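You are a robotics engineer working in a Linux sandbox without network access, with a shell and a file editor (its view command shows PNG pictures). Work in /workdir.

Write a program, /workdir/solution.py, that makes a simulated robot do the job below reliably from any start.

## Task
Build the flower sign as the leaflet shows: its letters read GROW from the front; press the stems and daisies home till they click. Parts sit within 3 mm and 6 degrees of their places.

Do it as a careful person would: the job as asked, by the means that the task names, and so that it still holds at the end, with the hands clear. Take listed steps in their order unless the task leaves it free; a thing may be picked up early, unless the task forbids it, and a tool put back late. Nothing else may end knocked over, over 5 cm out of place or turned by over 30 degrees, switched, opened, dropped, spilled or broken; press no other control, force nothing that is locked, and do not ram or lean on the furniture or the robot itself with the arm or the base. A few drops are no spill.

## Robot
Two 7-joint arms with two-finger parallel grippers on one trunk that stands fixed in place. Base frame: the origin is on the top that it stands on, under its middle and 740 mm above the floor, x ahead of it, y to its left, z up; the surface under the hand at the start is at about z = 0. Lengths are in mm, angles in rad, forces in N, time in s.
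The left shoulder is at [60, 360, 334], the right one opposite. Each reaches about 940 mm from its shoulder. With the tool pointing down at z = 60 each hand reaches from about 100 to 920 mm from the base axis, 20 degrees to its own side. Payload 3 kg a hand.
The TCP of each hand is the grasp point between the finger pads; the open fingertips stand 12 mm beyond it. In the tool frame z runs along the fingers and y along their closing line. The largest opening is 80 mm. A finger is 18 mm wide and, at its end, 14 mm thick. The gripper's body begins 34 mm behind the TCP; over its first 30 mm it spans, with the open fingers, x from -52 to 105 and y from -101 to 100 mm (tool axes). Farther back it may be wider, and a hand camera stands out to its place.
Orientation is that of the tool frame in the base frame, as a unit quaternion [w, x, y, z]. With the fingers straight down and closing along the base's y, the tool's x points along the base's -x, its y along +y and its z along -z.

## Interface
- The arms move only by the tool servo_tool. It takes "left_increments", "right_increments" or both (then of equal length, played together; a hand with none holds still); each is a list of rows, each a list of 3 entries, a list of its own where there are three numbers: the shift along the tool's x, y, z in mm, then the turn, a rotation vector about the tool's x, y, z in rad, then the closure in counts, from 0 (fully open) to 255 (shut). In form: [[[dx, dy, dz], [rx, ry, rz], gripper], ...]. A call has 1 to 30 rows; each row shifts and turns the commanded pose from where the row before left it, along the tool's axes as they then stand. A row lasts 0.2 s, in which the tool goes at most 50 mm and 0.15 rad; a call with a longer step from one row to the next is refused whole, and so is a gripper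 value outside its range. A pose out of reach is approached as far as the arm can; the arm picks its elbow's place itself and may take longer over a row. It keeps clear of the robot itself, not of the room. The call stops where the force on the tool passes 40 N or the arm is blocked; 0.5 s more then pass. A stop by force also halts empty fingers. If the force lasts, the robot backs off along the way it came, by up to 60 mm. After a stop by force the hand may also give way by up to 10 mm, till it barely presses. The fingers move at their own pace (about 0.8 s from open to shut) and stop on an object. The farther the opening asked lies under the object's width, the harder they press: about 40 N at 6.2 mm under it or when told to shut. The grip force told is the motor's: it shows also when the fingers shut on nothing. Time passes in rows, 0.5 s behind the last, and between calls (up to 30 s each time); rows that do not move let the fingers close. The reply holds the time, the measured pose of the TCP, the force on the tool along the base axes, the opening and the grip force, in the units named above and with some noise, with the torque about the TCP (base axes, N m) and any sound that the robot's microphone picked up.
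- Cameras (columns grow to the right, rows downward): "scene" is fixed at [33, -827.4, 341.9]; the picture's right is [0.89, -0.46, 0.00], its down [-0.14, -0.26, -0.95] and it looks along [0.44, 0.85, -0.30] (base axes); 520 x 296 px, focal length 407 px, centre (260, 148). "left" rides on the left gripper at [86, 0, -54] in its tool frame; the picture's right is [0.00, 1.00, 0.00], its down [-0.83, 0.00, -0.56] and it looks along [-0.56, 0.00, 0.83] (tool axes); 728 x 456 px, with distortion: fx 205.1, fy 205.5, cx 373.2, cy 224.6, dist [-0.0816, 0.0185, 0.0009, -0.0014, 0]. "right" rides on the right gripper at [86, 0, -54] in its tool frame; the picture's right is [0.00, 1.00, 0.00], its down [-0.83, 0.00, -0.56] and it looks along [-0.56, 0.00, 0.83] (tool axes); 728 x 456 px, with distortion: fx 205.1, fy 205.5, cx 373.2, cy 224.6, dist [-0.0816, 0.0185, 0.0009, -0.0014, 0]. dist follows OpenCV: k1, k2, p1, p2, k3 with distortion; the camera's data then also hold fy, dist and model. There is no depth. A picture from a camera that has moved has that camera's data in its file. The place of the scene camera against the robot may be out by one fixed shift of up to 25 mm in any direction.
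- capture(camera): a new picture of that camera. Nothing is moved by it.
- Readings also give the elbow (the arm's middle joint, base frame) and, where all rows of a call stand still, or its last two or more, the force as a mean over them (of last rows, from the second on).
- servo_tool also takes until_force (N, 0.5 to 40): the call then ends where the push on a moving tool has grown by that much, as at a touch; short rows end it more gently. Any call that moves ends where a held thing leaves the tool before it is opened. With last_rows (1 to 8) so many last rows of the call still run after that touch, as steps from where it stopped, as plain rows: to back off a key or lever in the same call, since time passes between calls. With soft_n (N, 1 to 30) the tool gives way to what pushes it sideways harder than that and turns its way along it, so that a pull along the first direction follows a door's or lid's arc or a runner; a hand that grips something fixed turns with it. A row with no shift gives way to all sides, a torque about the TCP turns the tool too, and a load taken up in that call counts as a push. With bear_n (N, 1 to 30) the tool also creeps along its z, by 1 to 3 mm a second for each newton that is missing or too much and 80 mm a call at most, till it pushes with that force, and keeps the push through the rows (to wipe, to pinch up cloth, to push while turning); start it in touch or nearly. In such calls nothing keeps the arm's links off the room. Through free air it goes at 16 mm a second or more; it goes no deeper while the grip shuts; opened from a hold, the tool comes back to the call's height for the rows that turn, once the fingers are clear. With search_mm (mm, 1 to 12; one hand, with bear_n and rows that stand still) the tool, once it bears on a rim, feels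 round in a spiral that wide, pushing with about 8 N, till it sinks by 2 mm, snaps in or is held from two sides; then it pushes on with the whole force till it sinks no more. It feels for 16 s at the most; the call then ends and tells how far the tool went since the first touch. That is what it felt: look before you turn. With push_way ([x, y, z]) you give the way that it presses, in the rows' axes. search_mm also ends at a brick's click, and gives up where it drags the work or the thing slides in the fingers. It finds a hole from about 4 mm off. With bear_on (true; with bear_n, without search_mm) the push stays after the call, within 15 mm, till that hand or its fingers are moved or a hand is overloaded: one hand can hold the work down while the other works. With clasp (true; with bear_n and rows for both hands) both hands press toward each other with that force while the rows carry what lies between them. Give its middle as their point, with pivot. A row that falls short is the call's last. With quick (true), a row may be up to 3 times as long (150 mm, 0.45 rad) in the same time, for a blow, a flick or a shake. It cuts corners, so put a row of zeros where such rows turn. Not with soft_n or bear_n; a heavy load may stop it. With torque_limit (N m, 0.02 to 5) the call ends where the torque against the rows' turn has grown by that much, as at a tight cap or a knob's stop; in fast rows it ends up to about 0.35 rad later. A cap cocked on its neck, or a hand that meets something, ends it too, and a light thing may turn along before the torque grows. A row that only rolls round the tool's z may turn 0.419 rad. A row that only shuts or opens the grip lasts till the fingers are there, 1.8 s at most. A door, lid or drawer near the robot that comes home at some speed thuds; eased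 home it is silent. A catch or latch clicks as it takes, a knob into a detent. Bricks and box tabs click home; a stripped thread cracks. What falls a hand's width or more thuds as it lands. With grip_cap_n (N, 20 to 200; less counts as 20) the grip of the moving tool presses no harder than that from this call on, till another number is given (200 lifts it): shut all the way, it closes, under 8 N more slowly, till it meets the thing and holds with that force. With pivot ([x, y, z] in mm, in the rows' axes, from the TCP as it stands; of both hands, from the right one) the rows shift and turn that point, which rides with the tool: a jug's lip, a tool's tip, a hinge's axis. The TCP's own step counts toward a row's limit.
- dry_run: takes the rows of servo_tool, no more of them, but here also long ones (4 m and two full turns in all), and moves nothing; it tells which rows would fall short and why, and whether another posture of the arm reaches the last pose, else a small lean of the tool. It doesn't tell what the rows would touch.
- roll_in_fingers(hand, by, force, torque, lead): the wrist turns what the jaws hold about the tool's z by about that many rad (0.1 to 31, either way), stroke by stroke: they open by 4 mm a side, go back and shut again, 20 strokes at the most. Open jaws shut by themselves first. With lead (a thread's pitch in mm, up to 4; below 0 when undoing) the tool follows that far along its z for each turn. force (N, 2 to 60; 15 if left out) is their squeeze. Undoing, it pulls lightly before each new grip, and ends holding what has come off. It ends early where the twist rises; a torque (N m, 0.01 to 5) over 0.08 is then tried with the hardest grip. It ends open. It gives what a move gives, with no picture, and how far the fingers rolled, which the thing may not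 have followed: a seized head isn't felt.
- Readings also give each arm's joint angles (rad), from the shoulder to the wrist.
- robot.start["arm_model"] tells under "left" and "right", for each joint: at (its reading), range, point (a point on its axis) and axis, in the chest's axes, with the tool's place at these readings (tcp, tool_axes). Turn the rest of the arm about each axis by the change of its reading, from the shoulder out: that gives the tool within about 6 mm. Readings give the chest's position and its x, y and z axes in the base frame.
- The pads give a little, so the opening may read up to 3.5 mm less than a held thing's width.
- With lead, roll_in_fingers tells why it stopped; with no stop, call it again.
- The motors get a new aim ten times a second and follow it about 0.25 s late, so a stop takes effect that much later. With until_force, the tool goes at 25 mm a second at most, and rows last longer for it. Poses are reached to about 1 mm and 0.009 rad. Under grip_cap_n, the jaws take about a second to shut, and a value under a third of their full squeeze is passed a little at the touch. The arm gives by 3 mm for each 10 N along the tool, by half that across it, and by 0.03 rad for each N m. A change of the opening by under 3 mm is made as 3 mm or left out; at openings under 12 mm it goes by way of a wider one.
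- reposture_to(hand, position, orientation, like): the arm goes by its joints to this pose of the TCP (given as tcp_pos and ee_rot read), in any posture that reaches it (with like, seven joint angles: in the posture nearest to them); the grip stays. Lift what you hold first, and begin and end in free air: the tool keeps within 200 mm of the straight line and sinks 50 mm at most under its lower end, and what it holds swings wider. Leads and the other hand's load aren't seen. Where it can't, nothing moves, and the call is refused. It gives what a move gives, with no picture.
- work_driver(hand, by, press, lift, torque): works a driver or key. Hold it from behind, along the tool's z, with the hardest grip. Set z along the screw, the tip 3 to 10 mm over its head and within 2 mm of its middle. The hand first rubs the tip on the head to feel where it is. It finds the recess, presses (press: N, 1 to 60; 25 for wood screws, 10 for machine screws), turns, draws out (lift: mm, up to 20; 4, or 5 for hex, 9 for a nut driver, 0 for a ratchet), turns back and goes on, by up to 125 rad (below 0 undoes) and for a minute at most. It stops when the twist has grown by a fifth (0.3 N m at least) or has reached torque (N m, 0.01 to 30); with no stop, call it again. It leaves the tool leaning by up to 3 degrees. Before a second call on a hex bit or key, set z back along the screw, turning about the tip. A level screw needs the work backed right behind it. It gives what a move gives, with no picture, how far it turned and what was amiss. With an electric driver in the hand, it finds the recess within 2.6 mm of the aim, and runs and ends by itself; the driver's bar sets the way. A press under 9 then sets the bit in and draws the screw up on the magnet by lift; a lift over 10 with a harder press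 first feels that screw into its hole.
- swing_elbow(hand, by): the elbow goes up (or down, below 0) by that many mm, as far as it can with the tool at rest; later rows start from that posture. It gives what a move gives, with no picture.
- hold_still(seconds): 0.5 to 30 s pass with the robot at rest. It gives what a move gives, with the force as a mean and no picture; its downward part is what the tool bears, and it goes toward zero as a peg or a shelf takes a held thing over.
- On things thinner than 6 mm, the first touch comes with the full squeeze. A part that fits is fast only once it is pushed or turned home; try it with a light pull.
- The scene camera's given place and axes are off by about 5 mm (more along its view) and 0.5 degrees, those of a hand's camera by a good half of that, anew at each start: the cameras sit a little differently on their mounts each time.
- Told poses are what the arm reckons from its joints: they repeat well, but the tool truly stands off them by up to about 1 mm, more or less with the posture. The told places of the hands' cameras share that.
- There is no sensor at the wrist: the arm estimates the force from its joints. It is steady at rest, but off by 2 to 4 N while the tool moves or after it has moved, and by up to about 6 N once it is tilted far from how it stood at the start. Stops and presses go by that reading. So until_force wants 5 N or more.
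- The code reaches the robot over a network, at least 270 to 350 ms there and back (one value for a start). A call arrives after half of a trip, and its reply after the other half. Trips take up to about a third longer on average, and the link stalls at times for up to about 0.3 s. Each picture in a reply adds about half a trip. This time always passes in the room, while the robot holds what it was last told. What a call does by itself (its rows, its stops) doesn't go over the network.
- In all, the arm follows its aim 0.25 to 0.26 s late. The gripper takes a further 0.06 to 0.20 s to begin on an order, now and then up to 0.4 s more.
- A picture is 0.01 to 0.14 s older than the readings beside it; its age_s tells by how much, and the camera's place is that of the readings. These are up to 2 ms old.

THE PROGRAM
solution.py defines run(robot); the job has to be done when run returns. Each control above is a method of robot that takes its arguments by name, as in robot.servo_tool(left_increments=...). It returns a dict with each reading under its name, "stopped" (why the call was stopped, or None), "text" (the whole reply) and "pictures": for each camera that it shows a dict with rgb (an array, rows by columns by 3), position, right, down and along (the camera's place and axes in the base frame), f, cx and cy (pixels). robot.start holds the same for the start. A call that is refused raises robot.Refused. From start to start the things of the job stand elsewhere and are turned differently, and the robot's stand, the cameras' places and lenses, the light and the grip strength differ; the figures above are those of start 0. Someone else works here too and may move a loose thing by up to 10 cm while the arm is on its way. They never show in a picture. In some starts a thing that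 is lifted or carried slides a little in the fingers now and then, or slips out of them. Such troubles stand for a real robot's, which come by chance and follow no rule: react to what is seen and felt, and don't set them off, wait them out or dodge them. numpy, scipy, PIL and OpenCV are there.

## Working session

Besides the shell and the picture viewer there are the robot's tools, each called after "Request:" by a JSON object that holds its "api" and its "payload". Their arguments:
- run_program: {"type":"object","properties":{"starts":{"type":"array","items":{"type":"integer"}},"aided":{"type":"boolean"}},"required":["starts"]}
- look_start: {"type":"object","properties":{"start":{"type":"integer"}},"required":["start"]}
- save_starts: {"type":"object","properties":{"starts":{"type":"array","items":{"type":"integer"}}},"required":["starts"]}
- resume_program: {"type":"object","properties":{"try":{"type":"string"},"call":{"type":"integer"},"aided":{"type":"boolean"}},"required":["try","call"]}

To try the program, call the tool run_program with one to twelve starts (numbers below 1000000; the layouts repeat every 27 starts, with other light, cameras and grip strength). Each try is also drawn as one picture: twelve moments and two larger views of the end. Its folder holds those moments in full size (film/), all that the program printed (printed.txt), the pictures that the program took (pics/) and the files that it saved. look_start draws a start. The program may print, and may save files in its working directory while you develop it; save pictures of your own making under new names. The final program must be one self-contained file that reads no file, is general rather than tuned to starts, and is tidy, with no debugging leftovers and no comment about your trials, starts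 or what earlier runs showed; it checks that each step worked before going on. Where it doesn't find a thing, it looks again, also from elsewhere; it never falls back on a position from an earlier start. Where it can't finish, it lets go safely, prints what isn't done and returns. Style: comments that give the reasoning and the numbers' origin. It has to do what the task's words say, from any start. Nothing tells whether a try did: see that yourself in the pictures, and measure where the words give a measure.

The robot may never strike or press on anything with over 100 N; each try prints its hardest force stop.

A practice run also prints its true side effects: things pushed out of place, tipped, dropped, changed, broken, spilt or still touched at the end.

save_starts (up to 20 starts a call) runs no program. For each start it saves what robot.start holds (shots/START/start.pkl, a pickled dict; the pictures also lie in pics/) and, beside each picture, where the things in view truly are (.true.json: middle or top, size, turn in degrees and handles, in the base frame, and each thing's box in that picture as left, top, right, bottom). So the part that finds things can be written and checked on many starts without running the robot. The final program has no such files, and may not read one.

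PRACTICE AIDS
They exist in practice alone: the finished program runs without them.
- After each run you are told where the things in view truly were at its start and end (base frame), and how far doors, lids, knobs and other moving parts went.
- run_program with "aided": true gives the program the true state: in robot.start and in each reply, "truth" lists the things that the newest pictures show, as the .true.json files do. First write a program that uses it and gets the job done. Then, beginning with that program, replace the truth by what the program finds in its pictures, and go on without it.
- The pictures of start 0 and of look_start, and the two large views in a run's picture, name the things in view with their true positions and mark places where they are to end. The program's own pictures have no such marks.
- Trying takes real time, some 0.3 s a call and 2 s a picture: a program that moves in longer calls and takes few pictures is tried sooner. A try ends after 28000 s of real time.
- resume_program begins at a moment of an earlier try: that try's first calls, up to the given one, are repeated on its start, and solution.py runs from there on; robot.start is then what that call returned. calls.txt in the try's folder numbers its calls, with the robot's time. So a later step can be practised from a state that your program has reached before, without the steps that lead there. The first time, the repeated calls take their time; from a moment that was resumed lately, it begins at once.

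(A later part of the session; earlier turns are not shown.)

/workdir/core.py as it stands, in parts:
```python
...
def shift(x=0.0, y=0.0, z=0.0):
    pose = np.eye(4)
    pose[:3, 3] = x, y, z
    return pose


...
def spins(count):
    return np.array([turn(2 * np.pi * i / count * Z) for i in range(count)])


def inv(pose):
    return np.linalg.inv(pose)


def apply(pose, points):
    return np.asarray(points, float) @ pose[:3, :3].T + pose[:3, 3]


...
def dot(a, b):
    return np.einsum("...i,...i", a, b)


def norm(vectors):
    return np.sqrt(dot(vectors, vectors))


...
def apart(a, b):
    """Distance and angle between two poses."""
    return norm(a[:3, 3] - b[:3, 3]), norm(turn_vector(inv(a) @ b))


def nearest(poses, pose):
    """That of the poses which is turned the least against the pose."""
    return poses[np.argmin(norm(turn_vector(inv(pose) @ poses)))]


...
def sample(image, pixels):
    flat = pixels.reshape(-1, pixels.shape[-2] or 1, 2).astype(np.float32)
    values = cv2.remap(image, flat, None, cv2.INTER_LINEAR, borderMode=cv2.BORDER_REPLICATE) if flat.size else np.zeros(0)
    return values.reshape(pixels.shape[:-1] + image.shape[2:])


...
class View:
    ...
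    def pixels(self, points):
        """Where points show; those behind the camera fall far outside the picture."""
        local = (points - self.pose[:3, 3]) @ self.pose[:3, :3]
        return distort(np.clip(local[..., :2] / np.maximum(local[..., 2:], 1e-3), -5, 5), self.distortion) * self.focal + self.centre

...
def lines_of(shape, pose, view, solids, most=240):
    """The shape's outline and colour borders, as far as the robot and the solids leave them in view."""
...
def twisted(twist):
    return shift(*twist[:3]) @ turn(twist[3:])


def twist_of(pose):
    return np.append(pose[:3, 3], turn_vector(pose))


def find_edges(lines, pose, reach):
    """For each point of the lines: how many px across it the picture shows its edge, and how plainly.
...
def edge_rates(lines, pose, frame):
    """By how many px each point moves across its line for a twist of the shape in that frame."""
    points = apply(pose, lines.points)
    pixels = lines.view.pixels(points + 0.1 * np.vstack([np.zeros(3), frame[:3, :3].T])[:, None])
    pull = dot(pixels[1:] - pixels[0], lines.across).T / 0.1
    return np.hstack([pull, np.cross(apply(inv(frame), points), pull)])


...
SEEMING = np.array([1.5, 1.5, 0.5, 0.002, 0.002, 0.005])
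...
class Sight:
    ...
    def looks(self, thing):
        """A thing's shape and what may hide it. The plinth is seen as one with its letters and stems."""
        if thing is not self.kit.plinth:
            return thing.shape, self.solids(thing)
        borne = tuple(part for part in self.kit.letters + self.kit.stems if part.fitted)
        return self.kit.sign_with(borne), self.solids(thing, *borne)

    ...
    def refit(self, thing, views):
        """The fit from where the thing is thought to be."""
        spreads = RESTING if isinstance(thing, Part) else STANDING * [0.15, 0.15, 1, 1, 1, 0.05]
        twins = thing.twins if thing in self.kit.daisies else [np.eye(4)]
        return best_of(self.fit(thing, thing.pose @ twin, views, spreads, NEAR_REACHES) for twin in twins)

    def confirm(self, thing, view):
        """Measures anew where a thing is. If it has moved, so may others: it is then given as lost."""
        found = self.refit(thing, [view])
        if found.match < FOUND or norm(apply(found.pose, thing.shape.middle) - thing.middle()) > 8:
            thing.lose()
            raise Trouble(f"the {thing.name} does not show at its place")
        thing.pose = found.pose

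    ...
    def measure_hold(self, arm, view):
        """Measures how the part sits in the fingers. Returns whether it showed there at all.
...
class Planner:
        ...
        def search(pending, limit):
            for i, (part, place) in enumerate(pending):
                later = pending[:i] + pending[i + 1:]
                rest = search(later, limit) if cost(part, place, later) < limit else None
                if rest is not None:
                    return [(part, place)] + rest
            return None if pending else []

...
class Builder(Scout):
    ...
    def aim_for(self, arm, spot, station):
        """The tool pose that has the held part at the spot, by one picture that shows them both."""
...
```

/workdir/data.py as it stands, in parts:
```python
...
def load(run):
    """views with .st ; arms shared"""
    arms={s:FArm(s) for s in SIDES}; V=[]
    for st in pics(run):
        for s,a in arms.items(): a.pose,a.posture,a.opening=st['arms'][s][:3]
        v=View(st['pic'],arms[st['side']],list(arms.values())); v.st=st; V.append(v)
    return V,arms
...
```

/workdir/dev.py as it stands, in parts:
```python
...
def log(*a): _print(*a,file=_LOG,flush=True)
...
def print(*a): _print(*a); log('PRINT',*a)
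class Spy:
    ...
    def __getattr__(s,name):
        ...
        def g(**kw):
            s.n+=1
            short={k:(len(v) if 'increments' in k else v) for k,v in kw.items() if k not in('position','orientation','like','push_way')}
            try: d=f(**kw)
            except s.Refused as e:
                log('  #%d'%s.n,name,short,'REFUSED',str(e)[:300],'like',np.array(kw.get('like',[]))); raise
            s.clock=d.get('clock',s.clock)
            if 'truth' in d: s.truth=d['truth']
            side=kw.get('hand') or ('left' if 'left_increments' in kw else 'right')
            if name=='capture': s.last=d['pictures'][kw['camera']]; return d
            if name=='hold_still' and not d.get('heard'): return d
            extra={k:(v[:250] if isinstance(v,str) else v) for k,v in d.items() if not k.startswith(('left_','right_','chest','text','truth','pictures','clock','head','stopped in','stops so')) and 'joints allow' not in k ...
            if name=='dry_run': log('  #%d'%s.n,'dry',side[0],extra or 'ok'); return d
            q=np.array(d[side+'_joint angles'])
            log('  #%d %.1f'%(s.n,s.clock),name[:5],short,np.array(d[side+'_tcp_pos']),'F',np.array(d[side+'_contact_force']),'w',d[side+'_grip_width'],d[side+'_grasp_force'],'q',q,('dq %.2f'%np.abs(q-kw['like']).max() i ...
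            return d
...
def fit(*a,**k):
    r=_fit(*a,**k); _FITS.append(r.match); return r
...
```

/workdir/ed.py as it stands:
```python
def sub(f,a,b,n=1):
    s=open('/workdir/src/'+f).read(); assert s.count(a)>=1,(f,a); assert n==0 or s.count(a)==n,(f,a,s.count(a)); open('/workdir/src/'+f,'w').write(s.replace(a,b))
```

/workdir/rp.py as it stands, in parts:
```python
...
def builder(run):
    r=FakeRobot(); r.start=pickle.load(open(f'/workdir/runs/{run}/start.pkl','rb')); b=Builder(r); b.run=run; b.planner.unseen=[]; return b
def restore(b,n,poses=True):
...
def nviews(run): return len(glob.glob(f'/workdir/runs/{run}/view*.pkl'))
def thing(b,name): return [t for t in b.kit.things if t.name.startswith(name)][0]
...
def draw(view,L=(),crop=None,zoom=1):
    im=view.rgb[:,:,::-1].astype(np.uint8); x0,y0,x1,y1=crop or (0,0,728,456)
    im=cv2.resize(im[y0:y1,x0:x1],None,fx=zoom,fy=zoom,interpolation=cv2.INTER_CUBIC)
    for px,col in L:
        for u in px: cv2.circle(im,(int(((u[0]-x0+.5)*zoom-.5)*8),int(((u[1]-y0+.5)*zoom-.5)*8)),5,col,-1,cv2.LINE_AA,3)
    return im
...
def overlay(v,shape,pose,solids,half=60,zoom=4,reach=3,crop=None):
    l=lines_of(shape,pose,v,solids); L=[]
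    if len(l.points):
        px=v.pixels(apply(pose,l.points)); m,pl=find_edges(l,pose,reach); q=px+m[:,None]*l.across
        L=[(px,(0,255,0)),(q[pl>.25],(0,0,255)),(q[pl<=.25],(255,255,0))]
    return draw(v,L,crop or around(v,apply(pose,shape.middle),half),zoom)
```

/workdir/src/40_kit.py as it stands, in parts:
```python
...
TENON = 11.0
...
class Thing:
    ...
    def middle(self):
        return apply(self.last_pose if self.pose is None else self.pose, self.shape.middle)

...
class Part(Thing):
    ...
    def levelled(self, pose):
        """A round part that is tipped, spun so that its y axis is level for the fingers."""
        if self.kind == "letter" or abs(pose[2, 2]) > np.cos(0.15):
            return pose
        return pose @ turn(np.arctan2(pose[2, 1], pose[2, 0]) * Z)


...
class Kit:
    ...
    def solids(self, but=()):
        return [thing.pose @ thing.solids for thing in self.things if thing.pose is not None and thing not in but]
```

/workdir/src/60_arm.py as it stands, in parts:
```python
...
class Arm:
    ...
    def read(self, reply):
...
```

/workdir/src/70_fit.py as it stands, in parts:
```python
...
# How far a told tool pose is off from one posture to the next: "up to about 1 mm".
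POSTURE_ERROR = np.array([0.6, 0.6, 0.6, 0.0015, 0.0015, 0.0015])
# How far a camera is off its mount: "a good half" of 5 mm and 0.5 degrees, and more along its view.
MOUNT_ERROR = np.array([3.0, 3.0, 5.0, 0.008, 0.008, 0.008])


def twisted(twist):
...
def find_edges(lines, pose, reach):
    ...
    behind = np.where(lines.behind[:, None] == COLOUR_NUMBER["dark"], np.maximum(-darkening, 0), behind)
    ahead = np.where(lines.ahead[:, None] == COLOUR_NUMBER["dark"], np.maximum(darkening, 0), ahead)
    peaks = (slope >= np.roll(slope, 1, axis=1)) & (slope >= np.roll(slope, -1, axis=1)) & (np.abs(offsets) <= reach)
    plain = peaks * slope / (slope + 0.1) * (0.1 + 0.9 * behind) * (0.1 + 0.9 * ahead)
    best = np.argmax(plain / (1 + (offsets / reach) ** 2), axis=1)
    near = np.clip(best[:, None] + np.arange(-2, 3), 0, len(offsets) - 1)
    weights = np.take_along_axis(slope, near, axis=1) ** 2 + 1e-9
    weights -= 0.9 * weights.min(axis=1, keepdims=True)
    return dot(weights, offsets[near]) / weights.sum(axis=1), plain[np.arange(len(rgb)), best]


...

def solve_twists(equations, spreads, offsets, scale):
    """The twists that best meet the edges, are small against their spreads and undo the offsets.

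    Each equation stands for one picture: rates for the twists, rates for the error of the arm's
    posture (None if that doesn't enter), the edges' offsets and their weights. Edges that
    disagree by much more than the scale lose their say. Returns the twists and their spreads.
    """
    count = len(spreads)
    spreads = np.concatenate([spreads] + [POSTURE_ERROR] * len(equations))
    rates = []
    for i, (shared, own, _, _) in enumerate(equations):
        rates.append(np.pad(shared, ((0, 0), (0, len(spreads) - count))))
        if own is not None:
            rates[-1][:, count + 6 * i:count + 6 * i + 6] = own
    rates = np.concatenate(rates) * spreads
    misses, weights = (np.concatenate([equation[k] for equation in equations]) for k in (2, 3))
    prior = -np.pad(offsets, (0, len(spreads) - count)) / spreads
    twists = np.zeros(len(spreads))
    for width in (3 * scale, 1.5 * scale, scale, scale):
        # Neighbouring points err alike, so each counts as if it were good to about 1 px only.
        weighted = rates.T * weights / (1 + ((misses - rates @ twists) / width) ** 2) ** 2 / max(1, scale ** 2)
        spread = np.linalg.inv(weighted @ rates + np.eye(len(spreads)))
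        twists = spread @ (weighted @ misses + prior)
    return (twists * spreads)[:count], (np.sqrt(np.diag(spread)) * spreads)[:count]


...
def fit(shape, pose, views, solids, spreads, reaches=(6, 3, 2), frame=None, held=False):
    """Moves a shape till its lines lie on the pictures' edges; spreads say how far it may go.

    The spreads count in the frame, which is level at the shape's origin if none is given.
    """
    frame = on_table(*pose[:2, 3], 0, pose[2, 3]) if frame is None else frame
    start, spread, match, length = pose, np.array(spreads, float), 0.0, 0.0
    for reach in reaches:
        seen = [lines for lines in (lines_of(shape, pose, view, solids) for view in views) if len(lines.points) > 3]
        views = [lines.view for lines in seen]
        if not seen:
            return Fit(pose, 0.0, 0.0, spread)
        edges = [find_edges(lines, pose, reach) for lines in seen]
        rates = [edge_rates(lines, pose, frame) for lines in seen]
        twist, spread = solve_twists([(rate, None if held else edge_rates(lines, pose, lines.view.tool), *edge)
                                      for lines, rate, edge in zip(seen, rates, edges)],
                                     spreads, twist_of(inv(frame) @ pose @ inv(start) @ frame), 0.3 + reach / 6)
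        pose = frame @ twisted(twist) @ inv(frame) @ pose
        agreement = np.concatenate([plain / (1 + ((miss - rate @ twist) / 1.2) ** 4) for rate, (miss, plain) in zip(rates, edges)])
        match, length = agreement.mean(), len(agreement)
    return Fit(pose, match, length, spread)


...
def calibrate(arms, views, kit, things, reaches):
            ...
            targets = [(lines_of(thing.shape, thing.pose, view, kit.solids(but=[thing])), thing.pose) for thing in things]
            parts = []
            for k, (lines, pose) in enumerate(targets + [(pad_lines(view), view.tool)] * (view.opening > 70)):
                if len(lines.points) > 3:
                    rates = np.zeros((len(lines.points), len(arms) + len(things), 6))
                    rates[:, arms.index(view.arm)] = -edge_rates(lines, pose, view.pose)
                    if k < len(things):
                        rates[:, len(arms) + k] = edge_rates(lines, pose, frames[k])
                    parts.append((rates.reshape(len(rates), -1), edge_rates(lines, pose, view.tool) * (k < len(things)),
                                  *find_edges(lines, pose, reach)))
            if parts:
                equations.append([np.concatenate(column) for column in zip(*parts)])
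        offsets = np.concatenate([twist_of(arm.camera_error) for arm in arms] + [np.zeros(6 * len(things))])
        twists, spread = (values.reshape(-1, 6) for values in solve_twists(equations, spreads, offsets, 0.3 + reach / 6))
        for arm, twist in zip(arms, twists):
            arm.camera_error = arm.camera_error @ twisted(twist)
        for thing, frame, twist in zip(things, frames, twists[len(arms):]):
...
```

View /workdir/v/a.png

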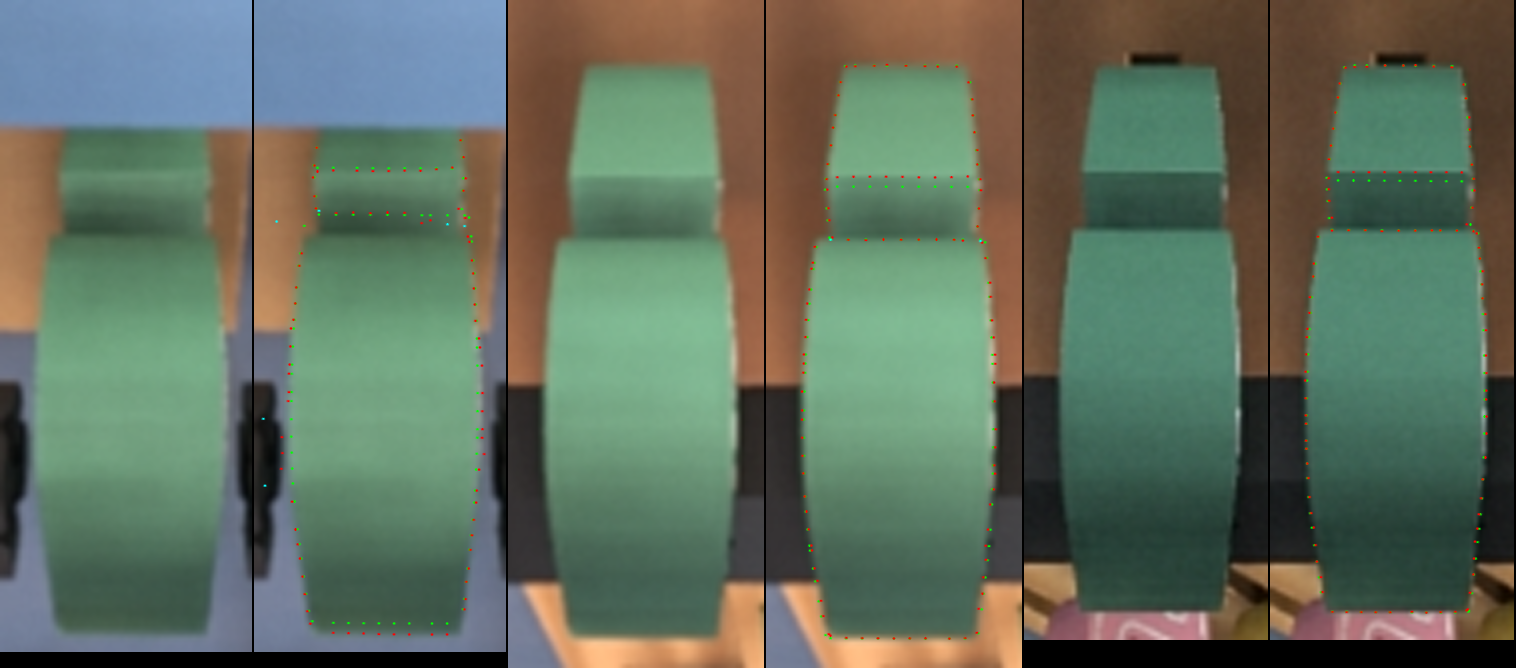

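```bash
cd /workdir; cat > ep_make.py <<'E'
"""episodes of a logged batch: views of take and put, and where the part truly went in"""
from rp import *
import re
EP=[]
for d in sorted(glob.glob('runs/%s_start*'%sys.argv[1])):
    run=d[5:]; b=builder(run); L=open(d+'/log.txt').read().split('\n'); ep=None; mode=None; eps=[]
    for l in L:
        if l.startswith('=== TAKE'):
            name=re.match(r'=== TAKE (.*) \S+ cost',l)[1]; ep=dict(run=run,name=name,take=l.split(' cost')[0].split()[-1],tv=[],pv=[],dips=[],grip=None,puts=0); eps.append(ep); mode='t'; continue
        if ep is None: continue
        if l.startswith('=== PUT'):
            ep['puts']+=1; mode='p' if l.endswith('seat') else None; continue
        if l.startswith(('PRESS','=== DONE','PRINT')): mode=None
        m=re.match(r'  #\d+ view(\d+)',l)
        if m and mode: ep[mode+'v'].append(int(m[1]))
        if mode=='t' and len(ep['tv'])==3 and re.search(r"_increments': 1\} ",l) and ep['grip'] is None:
            ep['grip']=np.array(re.search(r'\} \[([^]]*)\]',l)[1].split(),float)
        m=re.match(r'DIP .* x (\S+) y (\S+) z (\S+) of (\S+) (\w+)',l)
        if m and mode=='p': ep['dips'].append((float(m[1]),float(m[2]),float(m[3])-float(m[4]),ep['pv'][-1]))
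    for ep in eps:
        if not ep['dips'] or ep['grip'] is None: continue
        D=np.array(ep['dips']); p=thing(b,ep['name']); ep['rim']=np.median(D[:-1,2]) if len(D)>2 else None
        if p.kind=='daisy':
            k=D[:,2]<min(-1.2,D[:,2].min()+.9); ep['sure']=len(D)>10
            if not k.any(): continue
            hit=np.append(D[k,:2].mean(0),D[0,3])
        else:
            ep['sure']=D[-1,2]<-3; hit=D[-1,[0,1,3]]
            if not ep['sure']:
                if p.kind=='letter': k=np.argmin(D[:,2]); hit=np.array([D[k,0]+.6*np.sign(D[k,0]),0,D[k,3]])
                else: hit=np.array([-3.5,0,D[0,3]])
        v=restore(b,int(hit[2])); arm=v.arm
        if arm.part is not p: continue
        b.look=lambda a:v
        try: work=b.aim_for(arm,type('S',(),dict(pose=p.seat,base=b.kit.plinth)),type('T',(),dict(work=v.tool)))
        except Trouble as t: print('skip',run,p.name,t); continue
        y=work[:3,1]*[1,1,0]; x=np.cross(y,-Z)
        ep['true']=shift(*(hit[0]*x+hit[1]*y))@work; ep['old']=hit[:2]; ep['pv']=ep['pv'][:2]
        v=restore(b,ep['pv'][0]); ep['grasp']=min(p.grasps+p.odd_grasps,key=lambda g:sum(np.array(apart(inv(v.arm.gripped),g.pose))*[1,60])).pose
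        ep['n']=len(D); del ep['dips']; EP.append(ep)
pickle.dump(EP,open('ep%s.pkl'%sys.argv[1],'wb')); print(len(EP))
E
cat > ep_eval.py <<'E'
from rp import *
import multiprocessing as mp
if len(sys.argv)>2 and sys.argv[2]!='-': exec(open(sys.argv[2]).read())
EP=[e for e in pickle.load(open('ep028.pkl','rb'))]
KIND=lambda n:'letter' if len(n)==1 else 'pot' if 'pot' in n else n.split()[1]
EP=[e for e in EP if KIND(e['name']) in sys.argv[1].split(',')]
BS={}
def one(ep):
    b=BS.get(ep['run']) or BS.setdefault(ep['run'],builder(ep['run'])); p=thing(b,ep['name'])
    try:
        for i,n in enumerate(ep['tv']):
            v=restore(b,n,poses=i==0); b.sight.confirm(p,v)
        tool=v.tool.copy(); tool[:3,3]=ep['grip']
        work=nearest(p.levelled(p.pose)@p.spins@ep['grasp'],tool)
        hold=gripped=twisted(twist_of(inv(tool)@work)*[1,0,1,0,1,0])@inv(ep['grasp']); out=[]; h0=hold
        for n in ep['pv']:
            v=restore(b,n); arm=v.arm; arm.hold,arm.gripped=hold,gripped; b.look=lambda a:v
            work=b.aim_for(arm,type('S',(),dict(pose=p.seat,base=b.kit.plinth)),type('T',(),dict(work=v.tool))); hold,gripped=arm.hold,arm.gripped
        T=ep['true']; y=T[:3,1]*[1,1,0]; x=np.cross(y,-Z); foot=[0,0,-TENON*(p.kind=='letter')]
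        d=apply(T@hold,foot)-apply(work@hold,foot); d0=apply(T@h0,foot)-apply(work@hold,foot)
        return np.array([d@x,d@y,d[2]+(ep['rim'] if ep['rim'] is not None else np.nan),d0@x])
    except Trouble as t: return np.full(4,np.nan)
with mp.Pool(2) as P: R=np.array(P.map(one,EP,chunksize=4))
if len(sys.argv)>3:
    for e,r in zip(EP,R): print(e['run'][9:].ljust(3),e['name'][:12].ljust(12),e['take'].ljust(6),'n%-3d'%e['n'],'' if e['sure'] else '?','old',e['old'],'new',r)
for k in sys.argv[1].split(','):
    m=np.array([KIND(e['name'])==k for e in EP]); r=R[m]; o=np.array([e['old'] for e in EP])[m]
    print(k,m.sum(),'lost',np.isnan(r[:,0]).sum(),'old rms',np.sqrt((o**2).mean(0)),'new mean',np.nanmean(r,0),'rms',np.sqrt(np.nanmean(r**2,0)),'max',np.nanmax(abs(r),0))
E
export OMP_NUM_THREADS=1; time python3 ep_make.py 028; time python3 ep_eval.py letter,stem,daisy,pot
```

```text
125
letter 49 lost 0 old rms [1.07 0.31] new mean [ 0.17  0.08  0.67 -0.11] rms [1.12 0.34 0.97 1.14] max [3.03 1.12 2.28 3.02]
stem 30 lost 2 old rms [1.92 0.44] new mean [-1.3  -0.14 -0.43 -1.47] rms [2.05 0.48 0.54 2.25] max [5.55 1.05 0.85 6.63]
daisy 24 lost 1 old rms [0.75 0.44] new mean [ 0.28  0.05 -1.14  0.42] rms [0.7  0.45 1.29 0.72] max [2.01 1.24 2.09 1.97]
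pot 22 lost 0 old rms [0.35 0.33] new mean [-0.15 -0.05   nan -0.04] rms [0.35 0.33  nan 0.69] max [1.14 0.8   nan 1.79]
real	0m15.708s
user	0m15.088s
sys	0m0.303s
/workdir/ep_eval.py:28: RuntimeWarning: Mean of empty slice
  print(k,m.sum(),'lost',np.isnan(r[:,0]).sum(),'old rms',np.sqrt((o**2).mean(0)),'new mean',np.nanmean(r,0),'rms',np.sqrt(np.nanmean(r**2,0)),'max',np.nanmax(abs(r),0))
/workdir/ep_eval.py:28: RuntimeWarning: All-NaN slice encountered
  print(k,m.sum(),'lost',np.isnan(r[:,0]).sum(),'old rms',np.sqrt((o**2).mean(0)),'new mean',np.nanmean(r,0),'rms',np.sqrt(np.nanmean(r**2,0)),'max',np.nanmax(abs(r),0))

real	0m22.602s
user	0m42.510s
sys	0m0.714s
```

```bash
cd /workdir; cat > t52.py <<'E'
from rp import *
import multiprocessing as mp, collections
def one(run):
    b=builder(run); out=[]
    for n in range(nviews(run)):
        st=pickle.load(open(f'/workdir/runs/{run}/view%03d.pkl'%n,'rb'))
        if not set(st['fitted'])&set('GROW') or st['poses']['plinth'] is None: continue
        cam=st['pic']['position']; P=st['poses']['plinth']
        if abs(apply(inv(P),np.array(cam))[0])>330 or norm(apply(inv(P),np.array(cam))[1:])>260: continue
        if len(out)>60000: break
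        v=restore(b,n); pl=b.kit.plinth
        f=fit(pl.shape,P,[v],b.sight.solids(pl),SEEMING,(7,4,2),held=True)
        shape,so=b.sight.looks(pl); f=fit(shape,f.pose,[v],so,SEEMING,(4,2),held=True)
        if f.match<.4: continue
        for p in b.kit.letters:
            if not p.fitted: continue
            pose=f.pose@p.seat; l=lines_of(p.shape,pose,v,b.sight.solids(p))
            if len(l.points)<10 or norm(v.pose[:3,3]-pose[:3,3])>230: continue
            g=fit(p.shape,pose,[v],b.sight.solids(p),[.4,.3,.1,.003,.003,.01],(4,2),frame=pose,held=True); pose=g.pose
            l=lines_of(p.shape,pose,v,b.sight.solids(p))
            m,w=find_edges(l,pose,5); r=edge_rates(l,pose,pose)[:,:3]
            out+=[(p.name,*l.points[i],*r[i],m[i],w[i],min(l.behind[i],l.ahead[i])<0) for i in range(len(m))]
    return out
runs=[d[5:] for d in sorted(glob.glob('runs/028_start*'))]
with mp.Pool(2) as P: R=sum(P.map(one,runs),[])
pickle.dump(R,open('res.pkl','wb'))
E
cat > t53.py <<'E'
import pickle,numpy as np,cv2,collections
R=pickle.load(open('res.pkl','rb')); ims=[]
for name in 'GROW':
    A=np.array([r[1:] for r in R if r[0]==name],float); A=A[A[:,7]>.15]; S=7
    im=np.full((650,600,3),255,np.uint8); P=lambda x,z:(int(300+S*x),int(590-S*z))
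    for a in A[::7]: cv2.circle(im,P(a[0],a[2]),1,(200,200,200),-1)
    inner=np.abs(A[:,1])<8.9; G=collections.defaultdict(list)
    for a,i in zip(A,inner): G[(1,round(a[0],1),round(a[2],1)) if i else (0,round(a[0]/7)*7,round(a[2]/7)*7)].append(a)
    for k,g in G.items():
        g=np.array(g)
        if len(g)<60: continue
        J=g[:,[3,5]]; w=g[:,7].copy(); d=np.zeros(2)
        for s in (3,2,1,1):
            ww=w/(1+((g[:,6]-J@d)/s)**2)**2; d=np.linalg.solve(J.T*ww@J+.03*ww.sum()*np.eye(2),J.T*ww@g[:,6])
        x,z=g[:,0].mean(),g[:,2].mean()
        cv2.arrowedLine(im,P(x,z),P(x+5*d[0],z+5*d[1]),(0,0,255) if k[0] else (255,0,0),1,cv2.LINE_AA)
        if k[0] and np.hypot(*d)>.45: print(name,k[1:],len(g),d.round(2),'sv',np.linalg.svd(J/len(J)**.5)[1].round(2))
    ims.append(im[:,20:580])
cv2.imwrite('v/a.png',np.vstack([np.hstack(ims[:2]),np.hstack(ims[2:])]))
E
time python3 t52.py; python3 t53.py
```

```text
G (np.float64(29.0), np.float64(42.0)) 88 [-0.79  1.38] sv [2.7 0.4]
G (np.float64(29.0), np.float64(55.0)) 69 [-0.49 -0.38] sv [2.03 0.05]
G (np.float64(-28.3), np.float64(60.2)) 156 [0.27 1.65] sv [2.81 0.13]
G (np.float64(28.3), np.float64(60.2)) 99 [-0.66  0.11] sv [1.91 0.09]
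R (np.float64(26.8), np.float64(60.2)) 74 [ 0.98 -0.98] sv [1.96 0.17]
R (np.float64(17.5), np.float64(72.3)) 81 [0.44 0.74] sv [1.53 0.04]
O (np.float64(28.3), np.float64(60.2)) 175 [-0.11  0.62] sv [3.42 0.2 ]
W (np.float64(37.5), np.float64(75.0)) 341 [ 0.56 -0.08] sv [2.06 0.97]
W (np.float64(8.5), np.float64(52.0)) 531 [ 0.94 -0.37] sv [1.85 0.48]
W (np.float64(-8.5), np.float64(52.0)) 551 [-0.45  0.01] sv [2.08 0.55]
W (np.float64(-25.0), np.float64(0.0)) 111 [0.08 0.52] sv [2.29 0.24]
real	0m25.519s
user	0m47.208s
sys	0m1.157s
```

View /workdir/v/a.png

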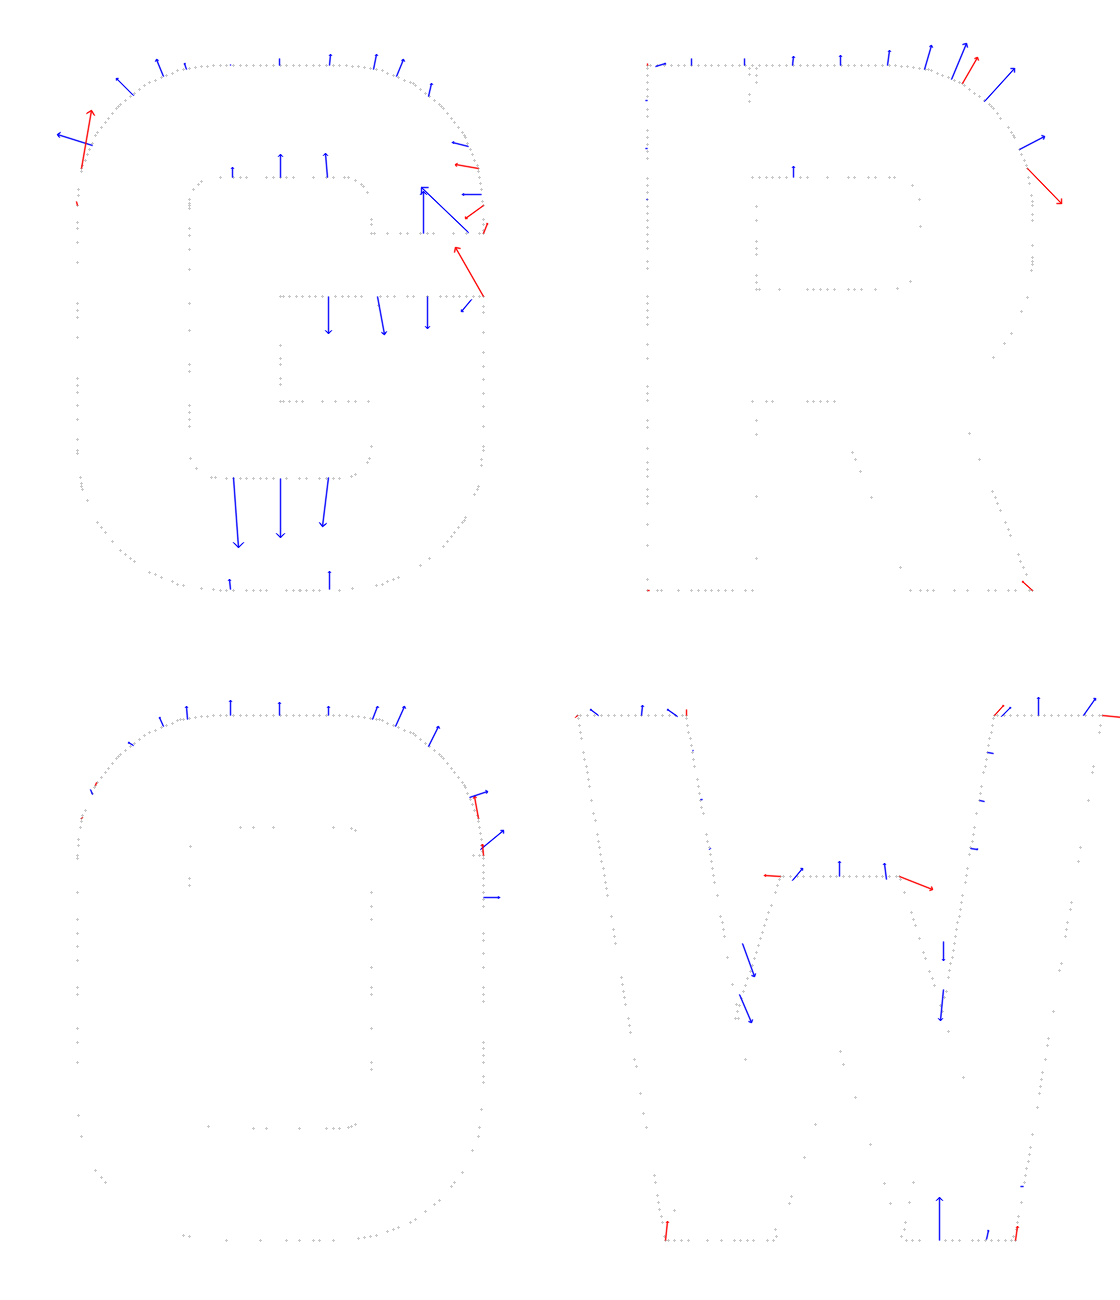

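```bash
cd /workdir; cat > t54.py <<'E'
from rp import *
import multiprocessing as mp
def one(run):
    b=builder(run); out=[]
    for n in range(nviews(run)):
        st=pickle.load(open(f'/workdir/runs/{run}/view%03d.pkl'%n,'rb'))
        if not any('stem' in f for f in st['fitted']) and not any(a['part'] and 'stem' in a['part'] and 'pot' not in a['part'] for a in st['arms'].values()) or st['poses']['plinth'] is None: continue
        if len(out)>5000: break
        v=restore(b,n); so=b.sight.solids()
        for p in b.kit.stems:
            if not p.fitted or norm(v.pose[:3,3]-p.middle())>200: continue
            g=fit(p.shape,p.pose,[v],b.sight.solids(p),[1,1,.1,.003,.003,.01],(4,2),held=True); pose=g.pose
            if g.match<.35: continue
            l=lines_of(p.shape,pose,v,b.sight.solids(p)); m,w=find_edges(l,pose,3); px=v.pixels(apply(pose,l.points))+m[:,None]*l.across
            A,B=(sample(v.rgb,px+k*l.across).mean(1) for k in (2.5,-2.5)); s=(l.ahead<0)*1.-(l.behind<0)
            side=(np.abs(norm(l.points[:,:2])-4)<.1)&(l.points[:,2]>1)&(l.points[:,2]<p.length-9)&(w>.25)
            out+=list(np.column_stack([m*s,s*(A-B)/(A+B),norm(apply(pose,l.points)-v.pose[:3,3])])[side])
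    o=np.array(out)
    if len(o)<100: return
    c=np.linalg.lstsq(np.column_stack([np.ones(len(o)),o[:,1]]),o[:,0],rcond=None)[0]
    print(run,len(o),'swell %.2f per contrast %.2f'%tuple(c),[round(o[(o[:,1]>a)&(o[:,1]<a+.2),0].mean(),2) if ((o[:,1]>a)&(o[:,1]<a+.2)).sum()>20 else None for a in (-.4,-.2,0,.2,.4)])
runs=[d[5:] for d in sorted(glob.glob('runs/028_start*'))]
with mp.Pool(2) as P: P.map(one,runs)
E
python3 t54.py | sed 's/np.float64//g'
```

```text
028_start104 2455 swell 0.04 per contrast -0.51 [(0.24), (0.15), (-0.06), (-0.12), (-0.16)]
028_start106 805 swell 0.07 per contrast -0.24 [(0.11), (0.15), (0.02), (-0.01), (-0.01)]
028_start88 404 swell 0.02 per contrast -0.23 [(0.15), (0.06), (-0.14), (-0.06), (-0.01)]
028_start89 602 swell 0.07 per contrast -0.63 [(0.3), (0.16), (-0.05), (-0.1), (-0.2)]
028_start94 1608 swell 0.02 per contrast -0.50 [(0.13), (0.06), (0.02), (-0.19), None]
028_start95 676 swell 0.04 per contrast -0.36 [(0.15), (0.17), (-0.12), (-0.06), (-0.05)]
028_start100 869 swell 0.05 per contrast -0.22 [(0.32), (0.14), (-0.16), (0.01), (-0.02)]
028_start103 1442 swell -0.43 per contrast 0.74 [None, None, (-0.28), (-0.2), (-0.13)]
028_start82 632 swell 0.08 per contrast -0.37 [(0.23), (0.05), (-0.02), (-0.01), (-0.07)]
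028_start86 1081 swell 0.02 per contrast -0.07 [(0.19), (0.01), (-0.08), (0.01), (0.01)]
028_start90 446 swell 0.11 per contrast -0.29 [None, None, (0.06), (0.0), (-0.0)]
028_start93 1111 swell 0.05 per contrast -0.40 [(0.28), (0.12), (-0.07), (-0.03), (-0.12)]
```

```bash
cd /workdir; cp -r src src_bak3; python3 - <<'E'
from ed import sub
sub('70_fit.py','''POSTURE_ERROR = np.array([0.6, 0.6, 0.6, 0.0015, 0.0015, 0.0015])
''','''POSTURE_ERROR = np.array([0.6, 0.6, 0.6, 0.0015, 0.0015, 0.0015])
# By how many px blur and shading may swell or shrink an outline; a stem's width so tells little of its distance.
SWELL = 0.4
LEAN=0.4
''')
sub('70_fit.py','''    return dot(weights, offsets[near]) / weights.sum(axis=1), plain[np.arange(len(rgb)), best]
''','''    # Blur makes the brighter side of an edge spread, by up to 0.4 px.
    before, after = np.take_along_axis(light, np.clip(best[:, None] + [-5, 5], 0, len(offsets) - 1), axis=1).T + 1
    spread = LEAN * (after - before) / (after + before)
    return dot(weights, offsets[near]) / weights.sum(axis=1) + spread, plain[np.arange(len(rgb)), best]
''')
sub('70_fit.py','''def solve_twists(equations''','''def own_rates(lines, pose, posture_counts):
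    """The rates for the errors of one picture: that of the arm's posture, and the swell."""
    outward = 1.0 * (lines.ahead < 0) - (lines.behind < 0)
    return np.column_stack([edge_rates(lines, pose, lines.view.tool) * posture_counts, outward])


def solve_twists(equations''')
sub('70_fit.py','''    Each equation stands for one picture: rates for the twists, rates for the error of the arm's
    posture (None if that doesn't enter), the edges' offsets and their weights. Edges that
    disagree by much more than the scale lose their say. Returns the twists and their spreads.''','''    Each equation stands for one picture: rates for the twists, its own rates, the edges' offsets
    and their weights. Edges that disagree by much more than the scale lose their say.
    Returns the twists and their spreads.''')
sub('70_fit.py','''[POSTURE_ERROR] * len(equations))''','''[np.append(POSTURE_ERROR, SWELL)] * len(equations))''')
sub('70_fit.py','''        if own is not None:
            rates[-1][:, count + 6 * i:count + 6 * i + 6] = own
''','''        rates[-1][:, count + 7 * i:count + 7 * i + 7] = own
''')
sub('70_fit.py','''(rate, None if held else edge_rates(lines, pose, lines.view.tool), *edge)''','''(rate, own_rates(lines, pose, not held), *edge)''')
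sub('70_fit.py','''edge_rates(lines, pose, view.tool) * (k < len(things)),''','''own_rates(lines, pose, k < len(things)),''')
E
export OMP_NUM_THREADS=1; for c in "SWELL=0.4;LEAN=0" "SWELL=0.4;LEAN=0.4" "SWELL=0.01;LEAN=0.4" "SWELL=1.0;LEAN=0.4"; do echo "$c" > p.py; echo $c; python3 ep_eval.py letter,stem p.py 2>/dev/null; done
```

```text
SWELL=0.4;LEAN=0
letter 49 lost 0 old rms [1.07 0.31] new mean [-0.    0.04  0.8  -0.49] rms [1.4  0.35 1.24 1.38] max [4.12 1.17 2.83 3.58]
stem 30 lost 2 old rms [1.92 0.44] new mean [-0.98 -0.12 -0.33 -1.27] rms [1.7  0.5  0.55 1.97] max [3.99 1.09 0.93 4.84]
SWELL=0.4;LEAN=0.4
letter 49 lost 0 old rms [1.07 0.31] new mean [-0.    0.04  0.8  -0.49] rms [1.4  0.35 1.24 1.38] max [4.12 1.17 2.83 3.58]
stem 30 lost 2 old rms [1.92 0.44] new mean [-0.98 -0.12 -0.33 -1.27] rms [1.7  0.5  0.55 1.97] max [3.99 1.09 0.93 4.84]
SWELL=0.01;LEAN=0.4
letter 49 lost 0 old rms [1.07 0.31] new mean [-0.    0.04  0.8  -0.49] rms [1.4  0.35 1.24 1.38] max [4.12 1.17 2.83 3.58]
stem 30 lost 2 old rms [1.92 0.44] new mean [-0.98 -0.12 -0.33 -1.27] rms [1.7  0.5  0.55 1.97] max [3.99 1.09 0.93 4.84]
SWELL=1.0;LEAN=0.4
letter 49 lost 0 old rms [1.07 0.31] new mean [-0.    0.04  0.8  -0.49] rms [1.4  0.35 1.24 1.38] max [4.12 1.17 2.83 3.58]
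stem 30 lost 2 old rms [1.92 0.44] new mean [-0.98 -0.12 -0.33 -1.27] rms [1.7  0.5  0.55 1.97] max [3.99 1.09 0.93 4.84]
```

```bash
cd /workdir; sed -i 's/exec(open(sys.argv\[2\]).read())/import rp; exec(open(sys.argv[2]).read(),rp.__dict__)/' ep_eval.py
cat > ev.sh <<'E'
#!/bin/bash
export OMP_NUM_THREADS=1; k=$1; shift
for c in "$@"; do echo "$c" > p.py; echo "# ${c:0:150}"; python3 ep_eval.py $k p.py $V 2>&1 | grep -v "Warning\|print(k" | sed 's/old rms [^]]*\] //'; done
E
chmod +x ev.sh; ./ev.sh letter,stem "SWELL=0.4;LEAN=0" "SWELL=0.01;LEAN=0.4" "SWELL=1.0;LEAN=0.4"; V=1 ./ev.sh stem "SWELL=1.0"
```

```text
# SWELL=0.4;LEAN=0
letter 49 lost 0 new mean [ 0.06  0.03  0.9  -0.49] rms [1.37 0.35 1.29 1.38] max [3.55 1.13 2.62 3.53]
stem 30 lost 2 new mean [-1.07 -0.13 -0.39 -1.67] rms [1.79 0.49 0.61 2.15] max [4.   1.04 0.96 4.94]
# SWELL=0.01;LEAN=0.4
letter 49 lost 0 new mean [ 0.17  0.06  0.69 -0.14] rms [1.18 0.35 0.99 1.18] max [2.9  1.18 2.38 2.95]
stem 30 lost 2 new mean [-0.43 -0.13 -0.17 -0.12] rms [1.34 0.5  0.45 1.55] max [3.48 1.1  0.79 3.36]
# SWELL=1.0;LEAN=0.4
letter 49 lost 0 new mean [-0.05  0.04  0.9  -0.71] rms [1.52 0.36 1.41 1.51] max [4.11 1.3  3.08 4.06]
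stem 30 lost 3 new mean [-1.09 -0.1  -0.39 -1.55] rms [2.02 0.5  0.61 2.34] max [4.24 1.09 1.02 5.23]
# SWELL=1.0
100 long stem    r-15   n1    old [ 0.16 -0.62] new [-0.48 -0.55   nan -1.33]
100 short stem   l0     n80  ? old [-3.5  0. ] new [-4.24 -0.01 -0.81 -5.23]
100 short stem   l0     n80  ? old [-3.5  0. ] new [-3.95  0.05 -1.01 -4.11]
100 short stem   l0     n58   old [-1.37  0.5 ] new [-2.93  0.65  0.05 -3.14]
103 long stem    r-30   n80  ? old [-3.5  0. ] new [2.72 0.17 0.41 3.33]
103 long stem    r-30   n44   old [-1.11  0.27] new [ 1.95  1.09 -1.02  0.98]
103 short stem   r0     n40  ? old [-3.5  0. ] new [nan nan nan nan]
103 short stem   r0     n40  ? old [-3.5  0. ] new [nan nan nan nan]
103 short stem   r0     n40  ? old [-3.5  0. ] new [-1.76  0.02 -0.29 -3.02]
104 long stem    r30    n1    old [0.12 0.09] new [ 0.74  0.12   nan -0.21]
104 short stem   l0     n36   old [-2.98 -0.32] new [-3.61 -0.15 -0.44 -3.65]
106 long stem    r30    n1    old [ 0.06 -0.52] new [ 0.21 -0.53   nan -0.15]
106 short stem   r0     n2    old [-0.19 -0.19] new [-0.71 -0.24   nan -1.53]
82  short stem   r0     n1    old [-0.64 -0.24] new [-1.41 -0.14   nan -1.55]
82  long stem    l0     n1    old [-0.84 -0.27] new [-1.89 -0.4    nan -3.3 ]
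86  short stem   l0     n1    old [-0.22 -0.62] new [-1.21 -0.69   nan -2.04]
86  long stem    r15    n1    old [-0.3  -0.32] new [-0.61 -0.37   nan -1.09]
88  short stem   l-15   n16   old [-0.76 -0.78] new [-3.93 -0.66 -0.07 -4.13]
88  long stem    l0     n2    old [-0.68  0.06] new [-0.44  0.13   nan -0.38]
89  long stem    r30    n1    old [ 0.11 -0.98] new [ 0.84 -0.98   nan  0.6 ]
89  short stem   r-30   n8   ? old [-3.5  0. ] new [-1.54  0.07  0.46 -0.75]
89  short stem   r-15   n36   old [-2.72 -0.12] new [-2.5   0.1  -0.17 -2.47]
90  long stem    r15    n1    old [ 0.3  -0.75] new [nan nan nan nan]
90  short stem   r0     n1    old [-0.83  0.06] new [-1.18  0.13   nan -1.85]
93  long stem    r15    n3    old [0.49 0.75] new [ 0.33  0.78 -0.71 -0.67]
93  short stem   r0     n2    old [-0.46  0.08] new [-1.07  0.14   nan -1.2 ]
94  long stem    l0     n1    old [-0.35 -0.01] new [-0.02  0.02   nan -0.59]
94  short stem   l0     n16   old [-0.81 -1.09] new [-1.23 -1.09 -0.37 -1.41]
95  short stem   r0     n3    old [-1.02  0.28] new [-1.68  0.26 -0.78 -2.01]
95  long stem    r0     n3    old [ 0.3  -0.43] new [ 0.17 -0.57 -0.71 -1.08]
stem 30 lost 3 new mean [-1.09 -0.1  -0.39 -1.55] rms [2.02 0.5  0.61 2.34] max [4.24 1.09 1.02 5.23]
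```

```bash
cd /workdir; cat > t55.py <<'E'
from rp import *
import rp
if os.path.exists('p.py'): exec(open('p.py').read(),rp.__dict__)
EP=pickle.load(open('ep028.pkl','rb')); ims=[]
for a in sys.argv[2:]:
    run,k=a.split(':'); ep=[e for e in EP if e['run']=='028_start'+run and e['name'].startswith(sys.argv[1])][int(k)]
    b=builder(ep['run']); p=thing(b,ep['name'])
    for n in (ep['tv'][2],ep['pv'][1]):
        v=restore(b,n)
        if v.arm.part is p: b.sight.measure_hold(v.arm,v); pose=v.tool@v.arm.hold
        else: pose=b.sight.refit(p,[v]).pose
        pts=v.pixels(apply(pose,p.shape.triangles.reshape(-1,3)))
        cr=max(0,int(pts[:,0].min()-6)),max(0,int(pts[:,1].min()-15)),int(pts[:,0].max()+6),min(456,int(pts[:,1].max()+8))
        ims+=[draw(v,[],cr,4),overlay(v,p.shape,pose,b.sight.solids(p),crop=cr,zoom=4,reach=5)]
        print(run,ep['take'],n,'old',ep['old'])
h=max(i.shape[0] for i in ims)
cv2.imwrite('v/a.png',np.hstack([cv2.copyMakeBorder(i,0,h-i.shape[0],0,2,0) for i in ims]))
E
echo "SWELL=0.3" > p.py; python3 t55.py short 100:0 104:0 88:0 106:0
```

```text
100 l0 55 old [-3.5  0. ]
100 l0 57 old [-3.5  0. ]
104 l0 47 old [-2.98 -0.32]
104 l0 49 old [-2.98 -0.32]
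88 l-15 43 old [-0.76 -0.78]
88 l-15 45 old [-0.76 -0.78]
106 r0 65 old [-0.19 -0.19]
106 r0 67 old [-0.19 -0.19]
```

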